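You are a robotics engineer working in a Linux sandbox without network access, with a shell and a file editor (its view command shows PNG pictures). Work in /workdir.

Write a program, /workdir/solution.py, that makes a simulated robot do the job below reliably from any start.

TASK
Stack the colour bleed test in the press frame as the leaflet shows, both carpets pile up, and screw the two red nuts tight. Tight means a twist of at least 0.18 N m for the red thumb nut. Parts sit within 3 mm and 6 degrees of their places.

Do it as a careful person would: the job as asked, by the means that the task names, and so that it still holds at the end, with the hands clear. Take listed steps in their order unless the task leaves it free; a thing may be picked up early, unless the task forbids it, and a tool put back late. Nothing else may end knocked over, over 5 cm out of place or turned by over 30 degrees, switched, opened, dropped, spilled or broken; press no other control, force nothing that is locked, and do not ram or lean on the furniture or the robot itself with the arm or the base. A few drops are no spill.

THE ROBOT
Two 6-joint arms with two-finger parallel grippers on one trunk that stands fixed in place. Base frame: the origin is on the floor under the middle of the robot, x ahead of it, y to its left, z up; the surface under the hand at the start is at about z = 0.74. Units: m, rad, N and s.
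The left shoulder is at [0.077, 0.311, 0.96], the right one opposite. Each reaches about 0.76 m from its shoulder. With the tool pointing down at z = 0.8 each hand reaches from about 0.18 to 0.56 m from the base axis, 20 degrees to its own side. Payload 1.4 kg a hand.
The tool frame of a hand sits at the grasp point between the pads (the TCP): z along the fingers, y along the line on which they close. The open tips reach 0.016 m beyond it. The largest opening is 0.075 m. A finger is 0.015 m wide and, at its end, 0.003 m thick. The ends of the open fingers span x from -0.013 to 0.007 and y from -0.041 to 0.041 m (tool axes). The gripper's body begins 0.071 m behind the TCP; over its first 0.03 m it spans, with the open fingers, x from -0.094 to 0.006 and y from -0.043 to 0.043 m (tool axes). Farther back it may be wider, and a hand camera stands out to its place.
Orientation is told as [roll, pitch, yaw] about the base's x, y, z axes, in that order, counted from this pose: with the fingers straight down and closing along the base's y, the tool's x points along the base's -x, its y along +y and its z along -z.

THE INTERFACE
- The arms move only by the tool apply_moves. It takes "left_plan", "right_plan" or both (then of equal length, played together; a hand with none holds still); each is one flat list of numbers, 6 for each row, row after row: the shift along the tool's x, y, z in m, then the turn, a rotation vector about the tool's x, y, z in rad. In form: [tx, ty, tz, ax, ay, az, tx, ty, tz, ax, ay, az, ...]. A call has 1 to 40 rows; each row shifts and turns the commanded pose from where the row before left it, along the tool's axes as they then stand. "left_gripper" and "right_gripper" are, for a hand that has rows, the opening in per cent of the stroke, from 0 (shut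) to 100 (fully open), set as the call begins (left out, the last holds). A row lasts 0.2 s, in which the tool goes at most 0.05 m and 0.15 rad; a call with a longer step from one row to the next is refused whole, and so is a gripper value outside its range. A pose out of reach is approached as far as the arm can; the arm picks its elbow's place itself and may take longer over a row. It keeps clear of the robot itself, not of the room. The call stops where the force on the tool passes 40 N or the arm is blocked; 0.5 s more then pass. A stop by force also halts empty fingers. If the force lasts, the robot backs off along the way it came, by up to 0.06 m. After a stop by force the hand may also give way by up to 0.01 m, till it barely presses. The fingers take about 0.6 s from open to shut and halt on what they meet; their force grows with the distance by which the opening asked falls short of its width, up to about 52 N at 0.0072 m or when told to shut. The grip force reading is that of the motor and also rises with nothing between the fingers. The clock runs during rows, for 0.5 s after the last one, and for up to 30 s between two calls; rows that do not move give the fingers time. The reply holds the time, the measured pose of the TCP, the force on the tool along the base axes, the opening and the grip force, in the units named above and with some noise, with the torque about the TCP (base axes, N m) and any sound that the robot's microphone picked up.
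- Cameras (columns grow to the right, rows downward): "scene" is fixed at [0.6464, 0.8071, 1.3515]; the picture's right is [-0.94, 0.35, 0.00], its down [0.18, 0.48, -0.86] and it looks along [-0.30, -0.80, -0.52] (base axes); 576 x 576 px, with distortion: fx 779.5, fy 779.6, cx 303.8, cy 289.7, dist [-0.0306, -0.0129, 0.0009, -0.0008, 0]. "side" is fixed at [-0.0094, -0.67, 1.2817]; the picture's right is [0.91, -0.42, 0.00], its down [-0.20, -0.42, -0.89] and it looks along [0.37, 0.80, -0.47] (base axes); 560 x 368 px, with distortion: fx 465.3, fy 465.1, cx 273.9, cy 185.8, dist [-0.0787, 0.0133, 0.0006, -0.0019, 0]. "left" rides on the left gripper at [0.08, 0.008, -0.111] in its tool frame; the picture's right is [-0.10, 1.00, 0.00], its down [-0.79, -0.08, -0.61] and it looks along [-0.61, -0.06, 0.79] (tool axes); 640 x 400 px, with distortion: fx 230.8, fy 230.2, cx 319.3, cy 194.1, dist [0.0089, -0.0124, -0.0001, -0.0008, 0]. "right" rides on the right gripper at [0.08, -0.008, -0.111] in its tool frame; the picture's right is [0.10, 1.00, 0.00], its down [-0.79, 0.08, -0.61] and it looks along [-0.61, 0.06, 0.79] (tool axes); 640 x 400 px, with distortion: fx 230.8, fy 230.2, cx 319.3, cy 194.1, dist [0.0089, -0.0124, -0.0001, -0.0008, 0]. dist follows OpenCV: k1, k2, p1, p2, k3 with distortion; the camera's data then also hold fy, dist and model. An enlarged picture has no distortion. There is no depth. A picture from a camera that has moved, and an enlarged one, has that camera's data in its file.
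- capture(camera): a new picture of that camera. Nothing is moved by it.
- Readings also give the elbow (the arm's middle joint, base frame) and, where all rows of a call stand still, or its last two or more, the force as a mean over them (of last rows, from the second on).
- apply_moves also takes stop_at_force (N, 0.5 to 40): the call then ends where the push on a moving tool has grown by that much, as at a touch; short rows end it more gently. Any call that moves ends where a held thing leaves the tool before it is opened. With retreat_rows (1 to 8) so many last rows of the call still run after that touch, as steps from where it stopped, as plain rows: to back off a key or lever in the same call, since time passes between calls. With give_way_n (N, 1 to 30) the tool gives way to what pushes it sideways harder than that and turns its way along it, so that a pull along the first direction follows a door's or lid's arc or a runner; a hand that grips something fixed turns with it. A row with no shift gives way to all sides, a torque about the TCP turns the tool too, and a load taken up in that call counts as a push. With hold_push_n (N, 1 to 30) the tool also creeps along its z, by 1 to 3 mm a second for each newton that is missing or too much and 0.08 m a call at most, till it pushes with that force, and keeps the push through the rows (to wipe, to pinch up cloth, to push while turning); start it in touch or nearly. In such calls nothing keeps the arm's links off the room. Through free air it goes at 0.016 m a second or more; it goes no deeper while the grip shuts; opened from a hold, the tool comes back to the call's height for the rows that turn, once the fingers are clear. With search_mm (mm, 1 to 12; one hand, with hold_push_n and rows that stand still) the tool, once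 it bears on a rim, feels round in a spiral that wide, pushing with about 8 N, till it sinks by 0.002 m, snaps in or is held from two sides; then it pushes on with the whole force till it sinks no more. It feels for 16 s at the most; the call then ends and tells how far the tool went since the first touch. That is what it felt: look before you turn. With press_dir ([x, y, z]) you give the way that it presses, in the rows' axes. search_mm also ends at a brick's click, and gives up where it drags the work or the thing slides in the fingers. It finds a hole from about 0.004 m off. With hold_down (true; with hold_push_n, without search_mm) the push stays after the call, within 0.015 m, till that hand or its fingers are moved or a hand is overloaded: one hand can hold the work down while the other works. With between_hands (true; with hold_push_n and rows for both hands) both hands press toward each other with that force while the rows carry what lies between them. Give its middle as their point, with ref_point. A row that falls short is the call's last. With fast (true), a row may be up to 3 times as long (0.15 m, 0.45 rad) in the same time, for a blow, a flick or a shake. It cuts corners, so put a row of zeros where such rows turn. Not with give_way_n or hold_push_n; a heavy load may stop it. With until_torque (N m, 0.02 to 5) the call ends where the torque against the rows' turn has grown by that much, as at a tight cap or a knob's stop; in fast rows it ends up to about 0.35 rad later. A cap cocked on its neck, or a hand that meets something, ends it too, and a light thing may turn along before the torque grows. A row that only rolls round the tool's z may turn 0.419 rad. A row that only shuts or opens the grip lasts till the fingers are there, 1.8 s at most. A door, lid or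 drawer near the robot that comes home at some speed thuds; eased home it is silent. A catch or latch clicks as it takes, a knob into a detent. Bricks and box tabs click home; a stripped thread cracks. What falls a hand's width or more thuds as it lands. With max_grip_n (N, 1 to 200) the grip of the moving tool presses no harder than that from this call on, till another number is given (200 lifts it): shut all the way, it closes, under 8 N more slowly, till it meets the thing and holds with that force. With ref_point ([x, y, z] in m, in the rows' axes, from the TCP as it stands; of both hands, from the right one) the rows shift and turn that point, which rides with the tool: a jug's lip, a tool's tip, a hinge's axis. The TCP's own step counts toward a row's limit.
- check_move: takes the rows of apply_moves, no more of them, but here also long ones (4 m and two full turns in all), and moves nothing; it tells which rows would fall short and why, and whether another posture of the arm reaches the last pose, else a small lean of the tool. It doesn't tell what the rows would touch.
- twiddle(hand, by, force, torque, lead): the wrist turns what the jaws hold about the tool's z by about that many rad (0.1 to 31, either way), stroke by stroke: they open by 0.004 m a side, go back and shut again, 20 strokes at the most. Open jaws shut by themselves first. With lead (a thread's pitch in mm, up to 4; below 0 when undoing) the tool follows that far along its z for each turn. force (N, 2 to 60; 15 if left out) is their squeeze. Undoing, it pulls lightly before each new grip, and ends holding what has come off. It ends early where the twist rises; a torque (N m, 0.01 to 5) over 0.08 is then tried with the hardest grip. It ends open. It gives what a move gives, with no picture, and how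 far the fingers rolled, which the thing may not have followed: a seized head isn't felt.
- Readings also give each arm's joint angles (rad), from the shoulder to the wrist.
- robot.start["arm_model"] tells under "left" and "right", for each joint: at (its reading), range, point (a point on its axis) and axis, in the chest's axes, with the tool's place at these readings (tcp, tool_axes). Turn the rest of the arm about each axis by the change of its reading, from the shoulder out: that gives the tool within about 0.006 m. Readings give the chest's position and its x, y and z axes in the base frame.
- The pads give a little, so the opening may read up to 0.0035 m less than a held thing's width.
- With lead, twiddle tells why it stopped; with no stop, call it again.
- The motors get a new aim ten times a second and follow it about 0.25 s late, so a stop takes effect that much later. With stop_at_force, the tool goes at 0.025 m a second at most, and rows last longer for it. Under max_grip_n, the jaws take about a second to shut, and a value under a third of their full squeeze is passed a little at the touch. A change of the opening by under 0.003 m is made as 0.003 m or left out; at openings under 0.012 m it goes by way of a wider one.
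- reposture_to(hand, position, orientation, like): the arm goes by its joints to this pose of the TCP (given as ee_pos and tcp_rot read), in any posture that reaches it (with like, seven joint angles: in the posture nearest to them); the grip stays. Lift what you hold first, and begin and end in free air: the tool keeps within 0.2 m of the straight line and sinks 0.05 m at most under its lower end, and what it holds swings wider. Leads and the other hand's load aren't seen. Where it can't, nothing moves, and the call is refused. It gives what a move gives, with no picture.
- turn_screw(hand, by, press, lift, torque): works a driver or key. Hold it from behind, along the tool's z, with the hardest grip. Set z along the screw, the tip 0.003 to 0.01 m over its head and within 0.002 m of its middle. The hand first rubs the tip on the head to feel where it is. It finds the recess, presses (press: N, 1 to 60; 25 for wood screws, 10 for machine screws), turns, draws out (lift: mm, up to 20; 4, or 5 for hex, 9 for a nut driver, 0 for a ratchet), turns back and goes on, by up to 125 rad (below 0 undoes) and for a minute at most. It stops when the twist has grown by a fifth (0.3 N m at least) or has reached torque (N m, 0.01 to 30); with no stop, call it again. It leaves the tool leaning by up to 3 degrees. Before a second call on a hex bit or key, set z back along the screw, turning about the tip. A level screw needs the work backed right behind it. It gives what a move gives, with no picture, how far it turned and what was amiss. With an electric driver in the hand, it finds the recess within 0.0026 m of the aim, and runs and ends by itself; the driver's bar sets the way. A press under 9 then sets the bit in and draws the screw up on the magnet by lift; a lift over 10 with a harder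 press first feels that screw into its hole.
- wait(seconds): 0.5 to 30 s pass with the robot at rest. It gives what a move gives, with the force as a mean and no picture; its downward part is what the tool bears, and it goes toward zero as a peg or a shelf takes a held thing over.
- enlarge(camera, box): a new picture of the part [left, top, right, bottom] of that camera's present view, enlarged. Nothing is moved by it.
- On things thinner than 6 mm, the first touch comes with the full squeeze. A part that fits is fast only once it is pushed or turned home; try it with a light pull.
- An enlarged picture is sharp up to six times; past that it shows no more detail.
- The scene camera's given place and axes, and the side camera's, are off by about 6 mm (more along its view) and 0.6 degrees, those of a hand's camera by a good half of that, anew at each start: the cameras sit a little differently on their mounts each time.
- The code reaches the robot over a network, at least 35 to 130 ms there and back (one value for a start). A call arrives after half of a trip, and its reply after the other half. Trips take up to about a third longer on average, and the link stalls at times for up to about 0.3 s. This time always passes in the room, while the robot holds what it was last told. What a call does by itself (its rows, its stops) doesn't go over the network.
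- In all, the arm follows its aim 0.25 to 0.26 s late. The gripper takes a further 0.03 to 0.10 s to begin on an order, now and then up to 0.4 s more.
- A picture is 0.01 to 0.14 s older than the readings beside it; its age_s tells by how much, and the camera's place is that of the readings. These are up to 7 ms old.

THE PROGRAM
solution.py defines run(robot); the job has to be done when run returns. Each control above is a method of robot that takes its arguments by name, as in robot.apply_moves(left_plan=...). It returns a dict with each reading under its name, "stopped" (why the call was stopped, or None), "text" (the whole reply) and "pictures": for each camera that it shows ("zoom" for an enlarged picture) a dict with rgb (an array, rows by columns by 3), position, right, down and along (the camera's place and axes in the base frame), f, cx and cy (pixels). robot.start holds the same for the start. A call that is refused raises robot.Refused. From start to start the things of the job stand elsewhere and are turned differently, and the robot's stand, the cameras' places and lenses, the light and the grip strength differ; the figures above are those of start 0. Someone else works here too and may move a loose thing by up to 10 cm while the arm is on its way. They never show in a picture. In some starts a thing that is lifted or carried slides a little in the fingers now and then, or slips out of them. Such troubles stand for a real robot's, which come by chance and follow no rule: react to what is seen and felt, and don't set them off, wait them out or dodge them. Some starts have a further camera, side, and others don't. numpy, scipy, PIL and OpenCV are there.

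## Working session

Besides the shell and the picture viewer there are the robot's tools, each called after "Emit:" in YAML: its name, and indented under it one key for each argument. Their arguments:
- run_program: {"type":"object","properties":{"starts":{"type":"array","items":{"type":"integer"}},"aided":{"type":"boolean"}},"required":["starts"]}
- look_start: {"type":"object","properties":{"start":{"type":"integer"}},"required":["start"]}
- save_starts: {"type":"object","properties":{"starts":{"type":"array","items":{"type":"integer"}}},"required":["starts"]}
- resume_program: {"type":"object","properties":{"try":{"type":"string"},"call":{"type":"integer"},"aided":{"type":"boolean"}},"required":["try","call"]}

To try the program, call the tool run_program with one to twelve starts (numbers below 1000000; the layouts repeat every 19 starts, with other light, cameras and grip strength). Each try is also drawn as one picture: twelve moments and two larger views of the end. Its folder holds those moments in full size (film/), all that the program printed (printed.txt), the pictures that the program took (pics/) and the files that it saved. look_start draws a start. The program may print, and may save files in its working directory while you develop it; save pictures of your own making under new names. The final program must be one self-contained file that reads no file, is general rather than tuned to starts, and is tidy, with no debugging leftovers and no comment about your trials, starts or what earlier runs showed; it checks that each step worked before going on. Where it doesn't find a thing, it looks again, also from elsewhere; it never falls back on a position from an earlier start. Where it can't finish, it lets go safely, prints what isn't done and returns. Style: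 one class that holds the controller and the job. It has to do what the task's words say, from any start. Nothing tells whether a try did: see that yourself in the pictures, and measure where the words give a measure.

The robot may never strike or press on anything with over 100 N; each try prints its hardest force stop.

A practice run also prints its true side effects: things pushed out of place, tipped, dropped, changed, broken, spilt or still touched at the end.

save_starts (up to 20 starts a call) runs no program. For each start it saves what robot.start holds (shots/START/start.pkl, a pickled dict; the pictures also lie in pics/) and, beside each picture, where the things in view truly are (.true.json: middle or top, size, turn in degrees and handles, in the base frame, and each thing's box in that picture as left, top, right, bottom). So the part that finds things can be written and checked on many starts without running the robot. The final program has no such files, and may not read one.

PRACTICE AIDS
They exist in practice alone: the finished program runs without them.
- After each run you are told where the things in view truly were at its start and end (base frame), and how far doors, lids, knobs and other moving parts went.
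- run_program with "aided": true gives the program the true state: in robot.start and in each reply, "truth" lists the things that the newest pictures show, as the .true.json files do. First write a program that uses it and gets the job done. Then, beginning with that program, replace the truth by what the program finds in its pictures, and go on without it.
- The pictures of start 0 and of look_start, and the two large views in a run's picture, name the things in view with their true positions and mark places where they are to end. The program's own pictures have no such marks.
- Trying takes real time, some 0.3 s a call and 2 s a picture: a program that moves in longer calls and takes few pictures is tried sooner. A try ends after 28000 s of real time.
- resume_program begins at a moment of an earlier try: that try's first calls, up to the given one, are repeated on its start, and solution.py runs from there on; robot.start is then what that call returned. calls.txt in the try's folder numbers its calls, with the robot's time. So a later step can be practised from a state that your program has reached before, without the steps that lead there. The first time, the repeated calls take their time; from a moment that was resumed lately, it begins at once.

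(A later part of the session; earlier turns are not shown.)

Emit:
run_program:
  starts: [2,12,1015,1020,1024,1025,1008,1011,1018,1012,1014,1022]
  aided: true

```text
start 2: the program ran to its end; ended at 1387 s after 783 calls; force stops 0; side effects: none; picture: runs/031_start2/film.png
truly, at the start (base frame, m): red carpet specimen middle [0.46, 0.141, 0.757], turned -93.0 degrees; white felt pad middle [0.534, 0.134, 0.755], turned -92.0 degrees; amber divider plate middle [0.556, -0.298, 0.755], turned -70.0 degrees; blue carpet specimen middle [0.487, -0.326, 0.757], turned -66.0 degrees; white felt pad middle [0.609, 0.128, 0.755], turned -97.0 degrees; pressure bar middle [0.331, -0.094, 0.754], turned -65.0 degrees; press load middle [0.587, -0.043, 0.771], turned 83.0 degrees; red thumb nut middle [0.364, -0.301, 0.75], turned 0.0 degrees; red thumb nut middle [0.402, -0.225, 0.75], turned 11.0 degrees; press frame middle [0.485, -0.075, 0.783], turned -90.0 degrees; specimen rest middle [0.521, -0.312, 0.746], turned -68.0 degrees; specimen rest middle [0.534, 0.134, 0.746], turned -95.0 degrees; blue tube plug middle [0.326, 0.353, 0.747], turned 1.0 degrees; blue tube plug middle [0.406, 0.353, 0.747], turned 1.0 degrees
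truly, at the end (base frame, m): red carpet specimen middle [0.484, -0.075, 0.76], turned -90.0 degrees; white felt pad middle [0.485, -0.075, 0.768], turned -90.0 degrees; amber divider plate middle [0.485, -0.075, 0.773], turned -89.0 degrees; blue carpet specimen middle [0.485, -0.076, 0.781], turned 90.0 degrees; white felt pad middle [0.486, -0.076, 0.789], turned -90.0 degrees; pressure bar middle [0.486, -0.076, 0.805], turned -90.0 degrees; press load middle [0.487, -0.076, 0.832], turned 83.0 degrees; red thumb nut middle [0.485, -0.147, 0.811], turned 9.0 degrees; red thumb nut middle [0.485, -0.003, 0.811], turned 12.0 degrees; blue tube plug middle [0.326, 0.353, 0.747], turned 1.0 degrees; green tube plug middle [0.286, 0.533, 0.747], turned 1.0 degrees; blue tube plug middle [0.406, 0.353, 0.747], turned 1.0 degrees; green tube plug middle [0.366, 0.533, 0.747], turned 1.0 degrees; yellow tube plug middle [0.446, 0.533, 0.747], turned 1.0 degrees; specimen rest middle [0.521, -0.312, 0.746], turned -68.0 degrees
The test is stacked and both thumb nuts are tight.

start 12: the program ran to its end; ended at 1297 s after 681 calls; force stops 0; side effects: none; picture: runs/031_start12/film.png
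truly, at the start (base frame, m): red carpet specimen middle [0.233, 0.156, 0.757], turned -53.0 degrees; white felt pad middle [0.294, 0.199, 0.755], turned -52.0 degrees; amber divider plate middle [0.454, -0.215, 0.755], turned -82.0 degrees; blue carpet specimen middle [0.38, -0.229, 0.757], turned -78.0 degrees; white felt pad middle [0.356, 0.242, 0.755], turned -57.0 degrees; pressure bar middle [0.202, -0.009, 0.754], turned 74.0 degrees; press load middle [0.298, -0.171, 0.771], turned -167.0 degrees; red thumb nut middle [0.301, -0.092, 0.75], turned 73.0 degrees; red thumb nut middle [0.199, -0.273, 0.75], turned 115.0 degrees; specimen rest middle [0.417, -0.222, 0.746], turned -80.0 degrees; specimen rest middle [0.294, 0.199, 0.746], turned -55.0 degrees; press frame middle [0.385, -0.025, 0.783], turned -90.0 degrees; leaflet middle [0.605, -0.02, 0.873], turned -90.0 degrees; blue tube plug middle [0.306, 0.403, 0.747], turned 1.0 degrees; blue tube plug middle [0.226, 0.403, 0.747], turned 1.0 degrees
truly, at the end (base frame, m): red carpet specimen middle [0.384, -0.024, 0.76], turned -90.0 degrees; white felt pad middle [0.386, -0.026, 0.789], turned -90.0 degrees; amber divider plate middle [0.385, -0.024, 0.773], turned -90.0 degrees; blue carpet specimen middle [0.385, -0.025, 0.781], turned -90.0 degrees; white felt pad middle [0.385, -0.026, 0.768], turned -90.0 degrees; pressure bar middle [0.385, -0.024, 0.805], turned 90.0 degrees; press load middle [0.385, -0.024, 0.832], turned -167.0 degrees; red thumb nut middle [0.385, 0.047, 0.811], turned 78.0 degrees; red thumb nut middle [0.385, -0.097, 0.811], turned 49.0 degrees; blue tube plug middle [0.226, 0.403, 0.747], turned 1.0 degrees; blue tube plug middle [0.306, 0.403, 0.747], turned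 1.0 degrees; green tube plug middle [0.266, 0.583, 0.747], turned 1.0 degrees; green tube plug middle [0.186, 0.583, 0.747], turned 1.0 degrees; specimen rest middle [0.294, 0.199, 0.746], turned -55.0 degrees; yellow tube plug middle [0.346, 0.583, 0.747], turned 1.0 degrees; specimen rest middle [0.417, -0.222, 0.746], turned -80.0 degrees
The test is stacked and both thumb nuts are tight.

start 1015: the program ran to its end; ended at 1404 s after 769 calls; force stops 0; side effects: none; picture: runs/031_start1015/film.png
truly, at the start (base frame, m): red carpet specimen middle [0.401, 0.226, 0.757], turned -100.0 degrees; white felt pad middle [0.475, 0.211, 0.755], turned -99.0 degrees; amber divider plate middle [0.416, -0.197, 0.755], turned -117.0 degrees; blue carpet specimen middle [0.348, -0.166, 0.757], turned -113.0 degrees; white felt pad middle [0.548, 0.195, 0.755], turned -104.0 degrees; pressure bar middle [0.313, 0.096, 0.754], turned 97.0 degrees; press load middle [0.583, 0.082, 0.771], turned -107.0 degrees; red thumb nut middle [0.514, -0.11, 0.75], turned -126.0 degrees; red thumb nut middle [0.608, -0.056, 0.75], turned 27.0 degrees; blue tube plug middle [0.326, 0.453, 0.747], turned 1.0 degrees; green tube plug middle [0.286, 0.633, 0.747], turned 1.0 degrees; blue tube plug middle [0.406, 0.453, 0.747], turned 1.0 degrees; green tube plug middle [0.366, 0.633, 0.747], turned 1.0 degrees; yellow tube plug middle [0.446, 0.633, 0.747], turned 1.0 degrees; red carpet strip middle [0.175, -0.712, 0.788], turned -180.0 degrees; specimen rest middle [0.382, -0.182, 0.746], turned -115.0 degrees
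truly, at the end (base frame, m): red carpet specimen middle [0.484, 0.024, 0.76], turned -90.0 degrees; white felt pad middle [0.485, 0.024, 0.768], turned -90.0 degrees; amber divider plate middle [0.484, 0.025, 0.773], turned -90.0 degrees; blue carpet specimen middle [0.485, 0.025, 0.781], turned -90.0 degrees; white felt pad middle [0.485, 0.024, 0.789], turned -90.0 degrees; pressure bar middle [0.485, 0.024, 0.805], turned 90.0 degrees; press load middle [0.486, 0.024, 0.832], turned -107.0 degrees; red thumb nut middle [0.485, -0.047, 0.811], turned -171.0 degrees; red thumb nut middle [0.484, 0.097, 0.811], turned -59.0 degrees; blue tube plug middle [0.326, 0.453, 0.747], turned 1.0 degrees; blue tube plug middle [0.406, 0.453, 0.747], turned 1.0 degrees; green tube plug middle [0.286, 0.633, 0.747], turned 1.0 degrees; specimen rest middle [0.382, -0.182, 0.746], turned -115.0 degrees; green tube plug middle [0.366, 0.633, 0.747], turned 1.0 degrees; red carpet strip middle [0.175, -0.712, 0.788], turned -180.0 degrees; specimen rest middle [0.474, 0.211, 0.746], turned -102.0 degrees
Mishap: the white felt slipped out of the fingers.
Mishap: the white felt slipped out of the fingers.
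Mishap: the thumb nut slipped out of the fingers.
The test is stacked and both thumb nuts are tight.

start 1020: the program ran to its end; ended at 1297 s after 738 calls; force stops 0; side effects: none; picture: runs/031_start1020/film.png
truly, at the start (base frame, m): red carpet specimen middle [0.387, 0.182, 0.757], turned -66.0 degrees; white felt pad middle [0.457, 0.21, 0.755], turned -65.0 degrees; amber divider plate middle [0.551, -0.251, 0.755], turned -83.0 degrees; blue carpet specimen middle [0.477, -0.263, 0.757], turned -79.0 degrees; white felt pad middle [0.526, 0.239, 0.755], turned -70.0 degrees; pressure bar middle [0.288, 0.107, 0.754], turned -88.0 degrees; press load middle [0.298, -0.178, 0.771], turned 88.0 degrees; red thumb nut middle [0.617, -0.097, 0.75], turned -142.0 degrees; red thumb nut middle [0.408, -0.202, 0.75], turned -36.0 degrees; specimen rest middle [0.457, 0.21, 0.746], turned -68.0 degrees; press frame middle [0.485, -0.025, 0.783], turned -90.0 degrees; specimen rest middle [0.514, -0.257, 0.746], turned -81.0 degrees; blue tube plug middle [0.326, 0.403, 0.747], turned 1.0 degrees; blue tube plug middle [0.406, 0.403, 0.747], turned 1.0 degrees
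truly, at the end (base frame, m): red carpet specimen middle [0.486, -0.026, 0.76], turned -90.0 degrees; white felt pad middle [0.485, -0.026, 0.768], turned -90.0 degrees; amber divider plate middle [0.486, -0.026, 0.774], turned -91.0 degrees; blue carpet specimen middle [0.485, -0.025, 0.782], turned -90.0 degrees; white felt pad middle [0.486, -0.026, 0.79], turned -90.0 degrees; pressure bar middle [0.485, -0.026, 0.806], turned -91.0 degrees; press load middle [0.486, -0.025, 0.833], turned 85.0 degrees; red thumb nut middle [0.486, 0.047, 0.812], turned 153.0 degrees; red thumb nut middle [0.485, -0.097, 0.812], turned -95.0 degrees; blue tube plug middle [0.326, 0.403, 0.747], turned 1.0 degrees; blue tube plug middle [0.406, 0.403, 0.747], turned 1.0 degrees; green tube plug middle [0.286, 0.583, 0.747], turned 1.0 degrees; green tube plug middle [0.366, 0.583, 0.747], turned 1.0 degrees; specimen rest middle [0.452, 0.209, 0.746], turned -68.0 degrees; yellow tube plug middle [0.446, 0.583, 0.747], turned 1.0 degrees; specimen rest middle [0.514, -0.257, 0.746], turned -81.0 degrees
Mishap: the red carpet slipped out of the fingers.
Mishap: the blue carpet slipped out of the fingers.
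Mishap: the press load slipped out of the fingers.
The test is stacked and both thumb nuts are tight.

start 1024: the program ran to its end; ended at 1227 s after 751 calls; force stops 0; side effects: none; picture: runs/031_start1024/film.png
truly, at the start (base frame, m): red carpet specimen middle [0.331, 0.213, 0.757], turned -61.0 degrees; white felt pad middle [0.398, 0.247, 0.755], turned -60.0 degrees; amber divider plate middle [0.463, -0.148, 0.755], turned -85.0 degrees; blue carpet specimen middle [0.388, -0.157, 0.757], turned -81.0 degrees; white felt pad middle [0.464, 0.282, 0.755], turned -65.0 degrees; pressure bar middle [0.273, 0.051, 0.754], turned -84.0 degrees; press load middle [0.493, 0.032, 0.771], turned 34.0 degrees; red thumb nut middle [0.313, -0.122, 0.75], turned -166.0 degrees; red thumb nut middle [0.435, -0.262, 0.75], turned -49.0 degrees; press frame middle [0.385, 0.025, 0.783], turned -90.0 degrees; specimen rest middle [0.398, 0.247, 0.746], turned -63.0 degrees; specimen rest middle [0.425, -0.153, 0.746], turned -83.0 degrees; blue tube plug middle [0.306, 0.453, 0.747], turned 1.0 degrees; blue tube plug middle [0.226, 0.453, 0.747], turned 1.0 degrees; leaflet middle [0.68, -0.021, 0.873], turned -99.0 degrees
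truly, at the end (base frame, m): red carpet specimen middle [0.384, 0.025, 0.76], turned -90.0 degrees; white felt pad middle [0.384, 0.025, 0.768], turned -90.0 degrees; amber divider plate middle [0.385, 0.026, 0.774], turned -90.0 degrees; blue carpet specimen middle [0.385, 0.025, 0.782], turned -90.0 degrees; white felt pad middle [0.384, 0.024, 0.789], turned -90.0 degrees; pressure bar middle [0.384, 0.025, 0.806], turned -90.0 degrees; press load middle [0.385, 0.024, 0.833], turned 33.0 degrees; red thumb nut middle [0.258, 0.072, 0.753], turned -143.0 degrees; red thumb nut middle [0.435, -0.262, 0.75], turned -49.0 degrees; blue tube plug middle [0.226, 0.453, 0.747], turned 1.0 degrees; blue tube plug middle [0.306, 0.453, 0.747], turned 1.0 degrees; specimen rest middle [0.398, 0.247, 0.746], turned -63.0 degrees; green tube plug middle [0.266, 0.633, 0.747], turned 1.0 degrees; green tube plug middle [0.186, 0.633, 0.747], turned 1.0 degrees; yellow tube plug middle [0.346, 0.633, 0.747], turned 1.0 degrees; specimen rest middle [0.425, -0.153, 0.746], turned -83.0 degrees
Mishap: the white felt slipped out of the fingers.
Mishap: the white felt slipped out of the fingers.
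Mishap: the thumb nut slipped out of the fingers.
Mishap: the thumb nut is not where it was.
Mishap: the thumb nut is not where it was.
Mishap: the thumb nut is not where it was.
Mishap: the thumb nut is not where it was.
Mishap: the thumb nut is not where it was.
Mishap: the thumb nut is not where it was.
Mishap: the thumb nut is not where it was.
Not done: the thumb nut is not in its place. Left to do: thumb nut, thumb nut, tightening the nuts.

start 1025: the program ran to its end; ended at 401 s after 268 calls; force stops 0; side effects: none; picture: runs/031_start1025/film.png
truly, at the start (base frame, m): red carpet specimen middle [0.33, 0.239, 0.757], turned -68.0 degrees; white felt pad middle [0.401, 0.264, 0.755], turned -67.0 degrees; amber divider plate middle [0.456, -0.164, 0.755], turned -73.0 degrees; blue carpet specimen middle [0.385, -0.187, 0.757], turned -69.0 degrees; white felt pad middle [0.471, 0.29, 0.755], turned -72.0 degrees; pressure bar middle [0.239, 0.038, 0.754], turned -104.0 degrees; press load middle [0.269, -0.096, 0.771], turned -177.0 degrees; red thumb nut middle [0.465, -0.06, 0.75], turned 18.0 degrees; red thumb nut middle [0.284, -0.161, 0.75], turned -154.0 degrees; specimen rest middle [0.421, -0.176, 0.746], turned -71.0 degrees; press frame middle [0.385, 0.025, 0.783], turned -90.0 degrees; specimen rest middle [0.401, 0.264, 0.746], turned -70.0 degrees; leaflet middle [0.642, 0.117, 0.873], turned -92.0 degrees; blue tube plug middle [0.306, 0.453, 0.747], turned 1.0 degrees; blue tube plug middle [0.226, 0.453, 0.747], turned 1.0 degrees
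truly, at the end (base frame, m): red carpet specimen middle [0.385, 0.024, 0.76], turned -91.0 degrees; white felt pad middle [0.385, 0.025, 0.768], turned -90.0 degrees; amber divider plate middle [0.458, 0.007, 0.743], turned -90.0 degrees; blue carpet specimen middle [0.385, -0.187, 0.757], turned -69.0 degrees; white felt pad middle [0.471, 0.29, 0.755], turned -72.0 degrees; pressure bar middle [0.239, 0.038, 0.754], turned -104.0 degrees; press load middle [0.269, -0.096, 0.771], turned -177.0 degrees; red thumb nut middle [0.465, -0.06, 0.75], turned 18.0 degrees; red thumb nut middle [0.284, -0.161, 0.75], turned -154.0 degrees; blue tube plug middle [0.226, 0.453, 0.747], turned 1.0 degrees; blue tube plug middle [0.306, 0.453, 0.747], turned 1.0 degrees; specimen rest middle [0.401, 0.264, 0.746], turned -70.0 degrees; green tube plug middle [0.266, 0.633, 0.747], turned 1.0 degrees; yellow tube plug middle [0.346, 0.633, 0.747], turned 1.0 degrees; specimen rest middle [0.421, -0.176, 0.746], turned -71.0 degrees; red carpet strip middle [0.075, -0.712, 0.788], turned -180.0 degrees
Mishap: the amber plate slipped out of the fingers.
Mishap: no hand can bring the amber plate to its place.
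Mishap: the right hand was stopped on its way.
Mishap: the right hand was stopped on its way.
Mishap: the right hand was stopped on its way.
Mishap: the right hand was stopped on its way.
Mishap: the right hand was stopped on its way.
Mishap: the fingers did not close on the amber plate.
Not done: the amber plate is not in its place. Left to do: amber plate, blue carpet, white felt, pressure bar, press load, thumb nut, thumb nut, tightening the nuts.

start 1008: the program ran to its end; ended at 1441 s after 779 calls; force stops 0; side effects: none; picture: runs/031_start1008/film.png
truly, at the start (base frame, m): red carpet specimen middle [0.426, 0.209, 0.757], turned -83.0 degrees; white felt pad middle [0.501, 0.216, 0.755], turned -82.0 degrees; amber divider plate middle [0.578, -0.184, 0.755], turned -89.0 degrees; blue carpet specimen middle [0.503, -0.188, 0.757], turned -85.0 degrees; white felt pad middle [0.576, 0.223, 0.755], turned -87.0 degrees; pressure bar middle [0.31, 0.036, 0.754], turned -77.0 degrees; press load middle [0.557, -0.33, 0.771], turned -49.0 degrees; red thumb nut middle [0.333, -0.285, 0.75], turned -125.0 degrees; red thumb nut middle [0.38, -0.185, 0.75], turned -163.0 degrees; blue tube plug middle [0.326, 0.403, 0.747], turned 1.0 degrees; blue tube plug middle [0.406, 0.403, 0.747], turned 1.0 degrees; green tube plug middle [0.286, 0.583, 0.747], turned 1.0 degrees; green tube plug middle [0.366, 0.583, 0.747], turned 1.0 degrees; specimen rest middle [0.54, -0.186, 0.746], turned -87.0 degrees; press frame middle [0.485, -0.025, 0.783], turned -90.0 degrees; yellow tube plug middle [0.446, 0.583, 0.747], turned 1.0 degrees
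truly, at the end (base frame, m): red carpet specimen middle [0.485, -0.026, 0.76], turned -90.0 degrees; white felt pad middle [0.485, -0.026, 0.768], turned -90.0 degrees; amber divider plate middle [0.484, -0.025, 0.773], turned -90.0 degrees; blue carpet specimen middle [0.484, -0.025, 0.781], turned -90.0 degrees; white felt pad middle [0.486, -0.026, 0.789], turned -90.0 degrees; pressure bar middle [0.484, -0.026, 0.805], turned -90.0 degrees; press load middle [0.485, -0.026, 0.832], turned -48.0 degrees; red thumb nut middle [0.485, -0.097, 0.811], turned -116.0 degrees; red thumb nut middle [0.485, 0.047, 0.811], turned 168.0 degrees; blue tube plug middle [0.326, 0.403, 0.747], turned 1.0 degrees; blue tube plug middle [0.406, 0.403, 0.747], turned 1.0 degrees; green tube plug middle [0.286, 0.583, 0.747], turned 1.0 degrees; green tube plug middle [0.366, 0.583, 0.747], turned 1.0 degrees; yellow tube plug middle [0.446, 0.583, 0.747], turned 1.0 degrees; specimen rest middle [0.495, 0.216, 0.746], turned -85.0 degrees; red carpet strip middle [0.175, -0.762, 0.788], turned -180.0 degrees
Mishap: the red carpet slipped out of the fingers.
Mishap: the blue carpet slipped out of the fingers.
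Mishap: the press load slipped out of the fingers.
The test is stacked and both thumb nuts are tight.

start 1011: the program ran to its end; ended at 1543 s after 775 calls; force stops 0; side effects: none; picture: runs/031_start1011/film.png
truly, at the start (base frame, m): red carpet specimen middle [0.304, 0.267, 0.757], turned -110.0 degrees; white felt pad middle [0.373, 0.239, 0.755], turned -109.0 degrees; amber divider plate middle [0.443, -0.211, 0.755], turned -79.0 degrees; blue carpet specimen middle [0.369, -0.227, 0.757], turned -75.0 degrees; white felt pad middle [0.443, 0.212, 0.755], turned -114.0 degrees; pressure bar middle [0.212, 0.079, 0.754], turned -82.0 degrees; press load middle [0.271, -0.159, 0.771], turned -114.0 degrees; red thumb nut middle [0.3, -0.051, 0.75], turned 67.0 degrees; red thumb nut middle [0.467, -0.018, 0.75], turned -129.0 degrees; specimen rest middle [0.406, -0.219, 0.746], turned -77.0 degrees; press frame middle [0.385, 0.025, 0.783], turned -90.0 degrees; specimen rest middle [0.373, 0.239, 0.746], turned -112.0 degrees; leaflet middle [0.626, 0.006, 0.873], turned -94.0 degrees; blue tube plug middle [0.306, 0.453, 0.747], turned 1.0 degrees; blue tube plug middle [0.226, 0.453, 0.747], turned 1.0 degrees
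truly, at the end (base frame, m): red carpet specimen middle [0.385, 0.025, 0.76], turned -90.0 degrees; white felt pad middle [0.384, 0.024, 0.789], turned -89.0 degrees; amber divider plate middle [0.384, 0.025, 0.773], turned -90.0 degrees; blue carpet specimen middle [0.384, 0.026, 0.781], turned -90.0 degrees; white felt pad middle [0.385, 0.025, 0.768], turned -90.0 degrees; pressure bar middle [0.384, 0.025, 0.805], turned -90.0 degrees; press load middle [0.384, 0.025, 0.832], turned -113.0 degrees; red thumb nut middle [0.384, -0.047, 0.811], turned 83.0 degrees; red thumb nut middle [0.384, 0.097, 0.811], turned 164.0 degrees; blue tube plug middle [0.226, 0.453, 0.747], turned 1.0 degrees; blue tube plug middle [0.306, 0.453, 0.747], turned 1.0 degrees; specimen rest middle [0.375, 0.239, 0.746], turned -112.0 degrees; green tube plug middle [0.266, 0.633, 0.747], turned 1.0 degrees; specimen rest middle [0.406, -0.219, 0.746], turned -77.0 degrees; yellow tube plug middle [0.346, 0.633, 0.747], turned 1.0 degrees; red carpet strip middle [0.075, -0.712, 0.788], turned -180.0 degrees
Mishap: the red carpet slipped out of the fingers.
Mishap: the blue carpet slipped out of the fingers.
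Mishap: the press load slipped out of the fingers.
The test is stacked and both thumb nuts are tight.

start 1018: the program ran to its end; ended at 1020 s after 659 calls; force stops 0; side effects: none; picture: runs/031_start1018/film.png
truly, at the start (base frame, m): red carpet specimen middle [0.338, 0.222, 0.757], turned -55.0 degrees; white felt pad middle [0.401, 0.263, 0.755], turned -54.0 degrees; amber divider plate middle [0.506, -0.215, 0.755], turned -110.0 degrees; blue carpet specimen middle [0.435, -0.192, 0.757], turned -106.0 degrees; white felt pad middle [0.464, 0.304, 0.755], turned -59.0 degrees; pressure bar middle [0.247, 0.066, 0.754], turned -95.0 degrees; press load middle [0.547, -0.04, 0.771], turned 110.0 degrees; red thumb nut middle [0.275, -0.215, 0.75], turned -91.0 degrees; red thumb nut middle [0.326, -0.063, 0.75], turned 97.0 degrees; specimen rest middle [0.401, 0.263, 0.746], turned -57.0 degrees; press frame middle [0.435, 0.025, 0.783], turned -90.0 degrees; specimen rest middle [0.47, -0.204, 0.746], turned -108.0 degrees; blue tube plug middle [0.356, 0.453, 0.747], turned 1.0 degrees; blue tube plug middle [0.276, 0.453, 0.747], turned 1.0 degrees; leaflet middle [0.74, 0.031, 0.873], turned -95.0 degrees
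truly, at the end (base frame, m): red carpet specimen middle [0.435, 0.025, 0.76], turned -90.0 degrees; white felt pad middle [0.435, 0.026, 0.768], turned -90.0 degrees; amber divider plate middle [0.436, 0.025, 0.774], turned -90.0 degrees; blue carpet specimen middle [0.434, 0.026, 0.782], turned -90.0 degrees; white felt pad middle [0.435, 0.024, 0.789], turned -90.0 degrees; pressure bar middle [0.435, 0.026, 0.806], turned -90.0 degrees; press load middle [0.435, 0.026, 0.833], turned 108.0 degrees; red thumb nut middle [0.275, -0.215, 0.75], turned -91.0 degrees; red thumb nut middle [0.258, 0.035, 0.752], turned -133.0 degrees; blue tube plug middle [0.276, 0.453, 0.747], turned 1.0 degrees; blue tube plug middle [0.356, 0.453, 0.747], turned 1.0 degrees; specimen rest middle [0.401, 0.263, 0.746], turned -57.0 degrees; green tube plug middle [0.316, 0.633, 0.747], turned 1.0 degrees; yellow tube plug middle [0.396, 0.633, 0.747], turned 1.0 degrees; specimen rest middle [0.47, -0.204, 0.746], turned -108.0 degrees; red carpet strip middle [0.125, -0.712, 0.788], turned -180.0 degrees
Mishap: the white felt slipped out of the fingers.
Mishap: the white felt slipped out of the fingers.
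Mishap: the pressure bar slipped out of the fingers.
Mishap: the thumb nut slipped out of the fingers.
Mishap: the thumb nut is not where it was.
Mishap: the thumb nut is not where it was.
Mishap: the thumb nut is not where it was.
Mishap: the thumb nut is not where it was.
Mishap: the thumb nut is not where it was.
Mishap: the thumb nut is not where it was.
Mishap: the thumb nut is not where it was.
Not done: the thumb nut is not in its place. Left to do: thumb nut, thumb nut, tightening the nuts.

start 1012: the program ran to its end; ended at 836 s after 515 calls; force stops 0; side effects: none; picture: runs/031_start1012/film.png
truly, at the start (base frame, m): red carpet specimen middle [0.236, 0.162, 0.757], turned -96.0 degrees; white felt pad middle [0.31, 0.152, 0.755], turned -95.0 degrees; amber divider plate middle [0.481, -0.234, 0.755], turned -85.0 degrees; blue carpet specimen middle [0.406, -0.243, 0.757], turned -81.0 degrees; white felt pad middle [0.384, 0.141, 0.755], turned -100.0 degrees; pressure bar middle [0.236, -0.072, 0.754], turned -127.0 degrees; press load middle [0.3, -0.294, 0.771], turned 138.0 degrees; red thumb nut middle [0.482, 0.014, 0.75], turned -19.0 degrees; red thumb nut middle [0.319, -0.216, 0.75], turned 109.0 degrees; specimen rest middle [0.31, 0.152, 0.746], turned -98.0 degrees; press frame middle [0.385, -0.025, 0.783], turned -90.0 degrees; specimen rest middle [0.443, -0.239, 0.746], turned -83.0 degrees; leaflet middle [0.635, -0.043, 0.873], turned -89.0 degrees; blue tube plug middle [0.306, 0.403, 0.747], turned 1.0 degrees; blue tube plug middle [0.226, 0.403, 0.747], turned 1.0 degrees
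truly, at the end (base frame, m): red carpet specimen middle [0.386, -0.024, 0.76], turned -90.0 degrees; white felt pad middle [0.386, -0.026, 0.768], turned -90.0 degrees; amber divider plate middle [0.385, -0.024, 0.774], turned -89.0 degrees; blue carpet specimen middle [0.384, -0.025, 0.782], turned -90.0 degrees; white felt pad middle [0.47, 0.074, 0.762], turned -39.0 degrees; pressure bar middle [0.29, -0.146, 0.763], turned -138.0 degrees; press load middle [0.3, -0.294, 0.771], turned 138.0 degrees; red thumb nut middle [0.482, 0.013, 0.75], turned -19.0 degrees; red thumb nut middle [0.319, -0.216, 0.75], turned 109.0 degrees; blue tube plug middle [0.226, 0.403, 0.747], turned 1.0 degrees; blue tube plug middle [0.306, 0.403, 0.747], turned 1.0 degrees; green tube plug middle [0.266, 0.583, 0.747], turned 1.0 degrees; yellow tube plug middle [0.346, 0.583, 0.747], turned 1.0 degrees; specimen rest middle [0.31, 0.152, 0.746], turned -98.0 degrees; specimen rest middle [0.443, -0.239, 0.746], turned -83.0 degrees; red carpet strip middle [0.075, -0.762, 0.788], turned -180.0 degrees
Mishap: the white felt slipped out of the fingers.
Mishap: the white felt slipped out of the fingers.
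Mishap: the fingers did not close on the white felt.
Mishap: the white felt is nowhere to be seen.
Mishap: the white felt is not seen in the fingers.
Mishap: the white felt is not seen in the fingers.
Mishap: the white felt slipped out of the fingers.
Mishap: the right hand was stopped on its way.
Mishap: the right hand was stopped on its way.
Not done: the white felt is not in its place. Left to do: white felt, pressure bar, press load, thumb nut, thumb nut, tightening the nuts.

start 1014: the program ran to its end; ended at 1420 s after 758 calls; force stops 0; side effects: none; picture: runs/031_start1014/film.png
truly, at the start (base frame, m): red carpet specimen middle [0.413, 0.223, 0.757], turned -78.0 degrees; white felt pad middle [0.487, 0.236, 0.755], turned -77.0 degrees; amber divider plate middle [0.594, -0.172, 0.755], turned -58.0 degrees; blue carpet specimen middle [0.532, -0.215, 0.757], turned -54.0 degrees; white felt pad middle [0.561, 0.249, 0.755], turned -82.0 degrees; pressure bar middle [0.315, 0.053, 0.754], turned -68.0 degrees; press load middle [0.314, -0.168, 0.771], turned 146.0 degrees; red thumb nut middle [0.418, -0.111, 0.75], turned 9.0 degrees; red thumb nut middle [0.4, -0.225, 0.75], turned 8.0 degrees; specimen rest middle [0.487, 0.236, 0.746], turned -80.0 degrees; red carpet strip middle [0.175, -0.712, 0.788], turned -180.0 degrees; press frame middle [0.485, 0.025, 0.783], turned -90.0 degrees; cream carpet strip middle [0.085, -0.712, 0.788], turned -180.0 degrees; red carpet strip middle [0.175, -0.758, 0.788], turned 180.0 degrees; orange seal ring middle [0.32, -0.765, 0.748], turned 180.0 degrees; blue tube plug middle [0.326, 0.453, 0.747], turned 1.0 degrees
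truly, at the end (base frame, m): red carpet specimen middle [0.485, 0.024, 0.76], turned -90.0 degrees; white felt pad middle [0.484, 0.024, 0.768], turned -90.0 degrees; amber divider plate middle [0.486, 0.026, 0.773], turned 90.0 degrees; blue carpet specimen middle [0.486, 0.026, 0.781], turned 90.0 degrees; white felt pad middle [0.486, 0.024, 0.789], turned -90.0 degrees; pressure bar middle [0.486, 0.024, 0.805], turned -90.0 degrees; press load middle [0.486, 0.024, 0.832], turned 125.0 degrees; red thumb nut middle [0.485, 0.097, 0.811], turned -4.0 degrees; red thumb nut middle [0.485, -0.047, 0.811], turned 11.0 degrees; blue tube plug middle [0.326, 0.453, 0.747], turned 1.0 degrees; blue tube plug middle [0.406, 0.453, 0.747], turned 1.0 degrees; green tube plug middle [0.286, 0.633, 0.747], turned 1.0 degrees; green tube plug middle [0.366, 0.633, 0.747], turned 1.0 degrees; specimen rest middle [0.491, 0.238, 0.746], turned -80.0 degrees; red carpet strip middle [0.175, -0.712, 0.788], turned -180.0 degrees; yellow tube plug middle [0.446, 0.633, 0.747], turned 1.0 degrees
Mishap: the red carpet slipped out of the fingers.
Mishap: the blue carpet slipped out of the fingers.
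Mishap: the press load slipped out of the fingers.
The test is stacked and both thumb nuts are tight.

start 1022: the program ran to its end; ended at 1037 s after 603 calls; force stops 0; side effects: none; picture: runs/031_start1022/film.png
truly, at the start (base frame, m): red carpet specimen middle [0.429, 0.179, 0.757], turned -87.0 degrees; white felt pad middle [0.504, 0.179, 0.755], turned -86.0 degrees; amber divider plate middle [0.491, -0.239, 0.755], turned -98.0 degrees; blue carpet specimen middle [0.417, -0.231, 0.757], turned -94.0 degrees; white felt pad middle [0.579, 0.18, 0.755], turned -91.0 degrees; pressure bar middle [0.345, 0.091, 0.754], turned -83.0 degrees; press load middle [0.6, -0.32, 0.771], turned 111.0 degrees; red thumb nut middle [0.364, -0.051, 0.75], turned -73.0 degrees; red thumb nut middle [0.43, -0.01, 0.75], turned -85.0 degrees; specimen rest middle [0.454, -0.235, 0.746], turned -96.0 degrees; press frame middle [0.535, -0.025, 0.783], turned -90.0 degrees; specimen rest middle [0.504, 0.179, 0.746], turned -89.0 degrees; blue tube plug middle [0.376, 0.403, 0.747], turned 1.0 degrees; blue tube plug middle [0.456, 0.403, 0.747], turned 1.0 degrees
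truly, at the end (base frame, m): red carpet specimen middle [0.535, -0.024, 0.76], turned -90.0 degrees; white felt pad middle [0.536, -0.026, 0.768], turned -90.0 degrees; amber divider plate middle [0.535, -0.025, 0.774], turned -90.0 degrees; blue carpet specimen middle [0.536, -0.026, 0.782], turned -90.0 degrees; white felt pad middle [0.536, -0.026, 0.79], turned -90.0 degrees; pressure bar middle [0.452, 0.011, 0.752], turned -80.0 degrees; press load middle [0.6, -0.32, 0.771], turned 111.0 degrees; red thumb nut middle [0.364, -0.051, 0.75], turned -73.0 degrees; red thumb nut middle [0.43, -0.01, 0.75], turned -85.0 degrees; blue tube plug middle [0.376, 0.403, 0.747], turned 1.0 degrees; green tube plug middle [0.336, 0.583, 0.747], turned 1.0 degrees; blue tube plug middle [0.456, 0.403, 0.747], turned 1.0 degrees; green tube plug middle [0.416, 0.583, 0.747], turned 1.0 degrees; specimen rest middle [0.454, -0.235, 0.746], turned -96.0 degrees; yellow tube plug middle [0.496, 0.583, 0.747], turned 1.0 degrees; red carpet strip middle [0.225, -0.762, 0.788], turned -180.0 degrees
Mishap: the amber plate slipped out of the fingers.
Mishap: the pressure bar slipped out of the fingers.
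Mishap: the pressure bar is nowhere to be seen.
Mishap: the pressure bar is nowhere to be seen.
Mishap: the pressure bar is nowhere to be seen.
Mishap: the pressure bar is nowhere to be seen.
Mishap: the pressure bar is nowhere to be seen.
Mishap: the pressure bar is nowhere to be seen.
Mishap: the pressure bar is nowhere to be seen.
Not done: the pressure bar is not in its place. Left to do: pressure bar, press load, thumb nut, thumb nut, tightening the nuts.
```

```bash
cd /workdir; ls; wc -l core.py job_*.py; cat mk.sh; cat full.py; cat drops.py; cat sm.sh lg.sh
```

```text
cal.py
cal1.pkl
cal2.py
cal3.py
cal4.py
cal5.py
core.py
devbase.py
drops.py
dry.py
dv.py
e10.py
e11.py
e12.py
e13.py
e14.py
e15.py
e16.py
e17.py
e4.py
e5.py
e6.py
e7.py
e8.py
e9.py
ev1.py
free23.pkl
full.py
job_a.py
job_b.py
job_c.py
job_d.py
kin.py
lag2.py
lag3.py
lagdata.py
lg.sh
lib.py
mk.sh
mkset.py
montage.py
old
pics
runs
set23.pkl
shots
sm.sh
solution.py
start0
t10.py
t11.py
t12.py
t13.py
t14.py
t15.py
t16.py
t17.py
t18.py
t19.py
t20.py
t21.py
t30.py
t31.py
t32.py
t33.py
t34.py
t35.py
t36.py
t37.py
t38.py
t39.py
t40.py
t41.py
t42.py
t8.py
t9.py
truth.py
view
vis0.py
vs.py
  538 core.py
  339 job_a.py
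  134 job_b.py
  178 job_c.py
  189 job_d.py
 1378 total
#!/bin/bash
cd /workdir; cat core.py job_*.py devbase.py "$@" > solution.py; cat core.py job_*.py > lib.py; python -c "import solution"
def run(robot): guarded(Dev(robot),Dev.run)
import os,re
class Dropper(Dev):
    """lets chosen parts fall once, part way along their carry"""
    def __init__(s,robot):
        super().__init__(robot); n=int(re.findall(r'start(\d+)',os.getcwd())[-1]); s.rng=np.random.default_rng(n)
        s.todo=set() if n<1000 else set(range(n%3,9,3))
    def move(s,hand,goal,**o):
        if hand.held and s.tag in s.todo:
            s.todo.discard(s.tag); path=paced(hand.arm,np.vstack([hand.joints,s.route(hand,goal)]),.01); k=int(s.rng.uniform(0,.85)*len(path))
            s.follow(hand,path[:k+1],**o); t=hand.held; say('  DROP',s.robot.n,t.kind.name,'%d/%d'%(k,len(path)),(s.place_of(t)[:3,3]-s.frame[:3,3]).round(3))
            hand.held=None; s.squeeze(hand,hand.opening+.006); s.robot.wait(seconds=1); hand.held=t; s.squeeze(hand,0)
        super().move(hand,goal,**o)
def run(robot): guarded(Dropper(robot),Dev.run)
#!/bin/bash
# sm.sh 030 -> per start summary
for r in /workdir/runs/$1_start*; do echo "== ${r##*/} $(grep ^real $r/out.txt) $(tail -1 $r/printed.txt 2>/dev/null | cut -c1-100)"; awk '/^PART/{if(p!="")printf "%s:%d/%d/%d ",p,l,t,w; p=$2;l=-1;t=0;w=0} /SEEN line_up/{l++} /step line_up/{t++} /WIGGLE/{w++} /REGROUP|DROP|FOUND/{m=m "\n    P" p " " $0} /Traceback/{m=m "\n  TRACEBACK"} END{print m}' $r/out.txt | sed 's/  */ /g'; done
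#!/bin/bash
# lg.sh run part  -> compact log of one part
awk -v p="$2" '/^PART/{on=($2==p)} on' /workdir/runs/$1/out.txt | sed -e 's/ lag \[[^]]*\]//' -e 's/  */ /g' -e 's/\[ /[/g' -e 's/press frame/frame/' | cut -c1-${3:-150}
```

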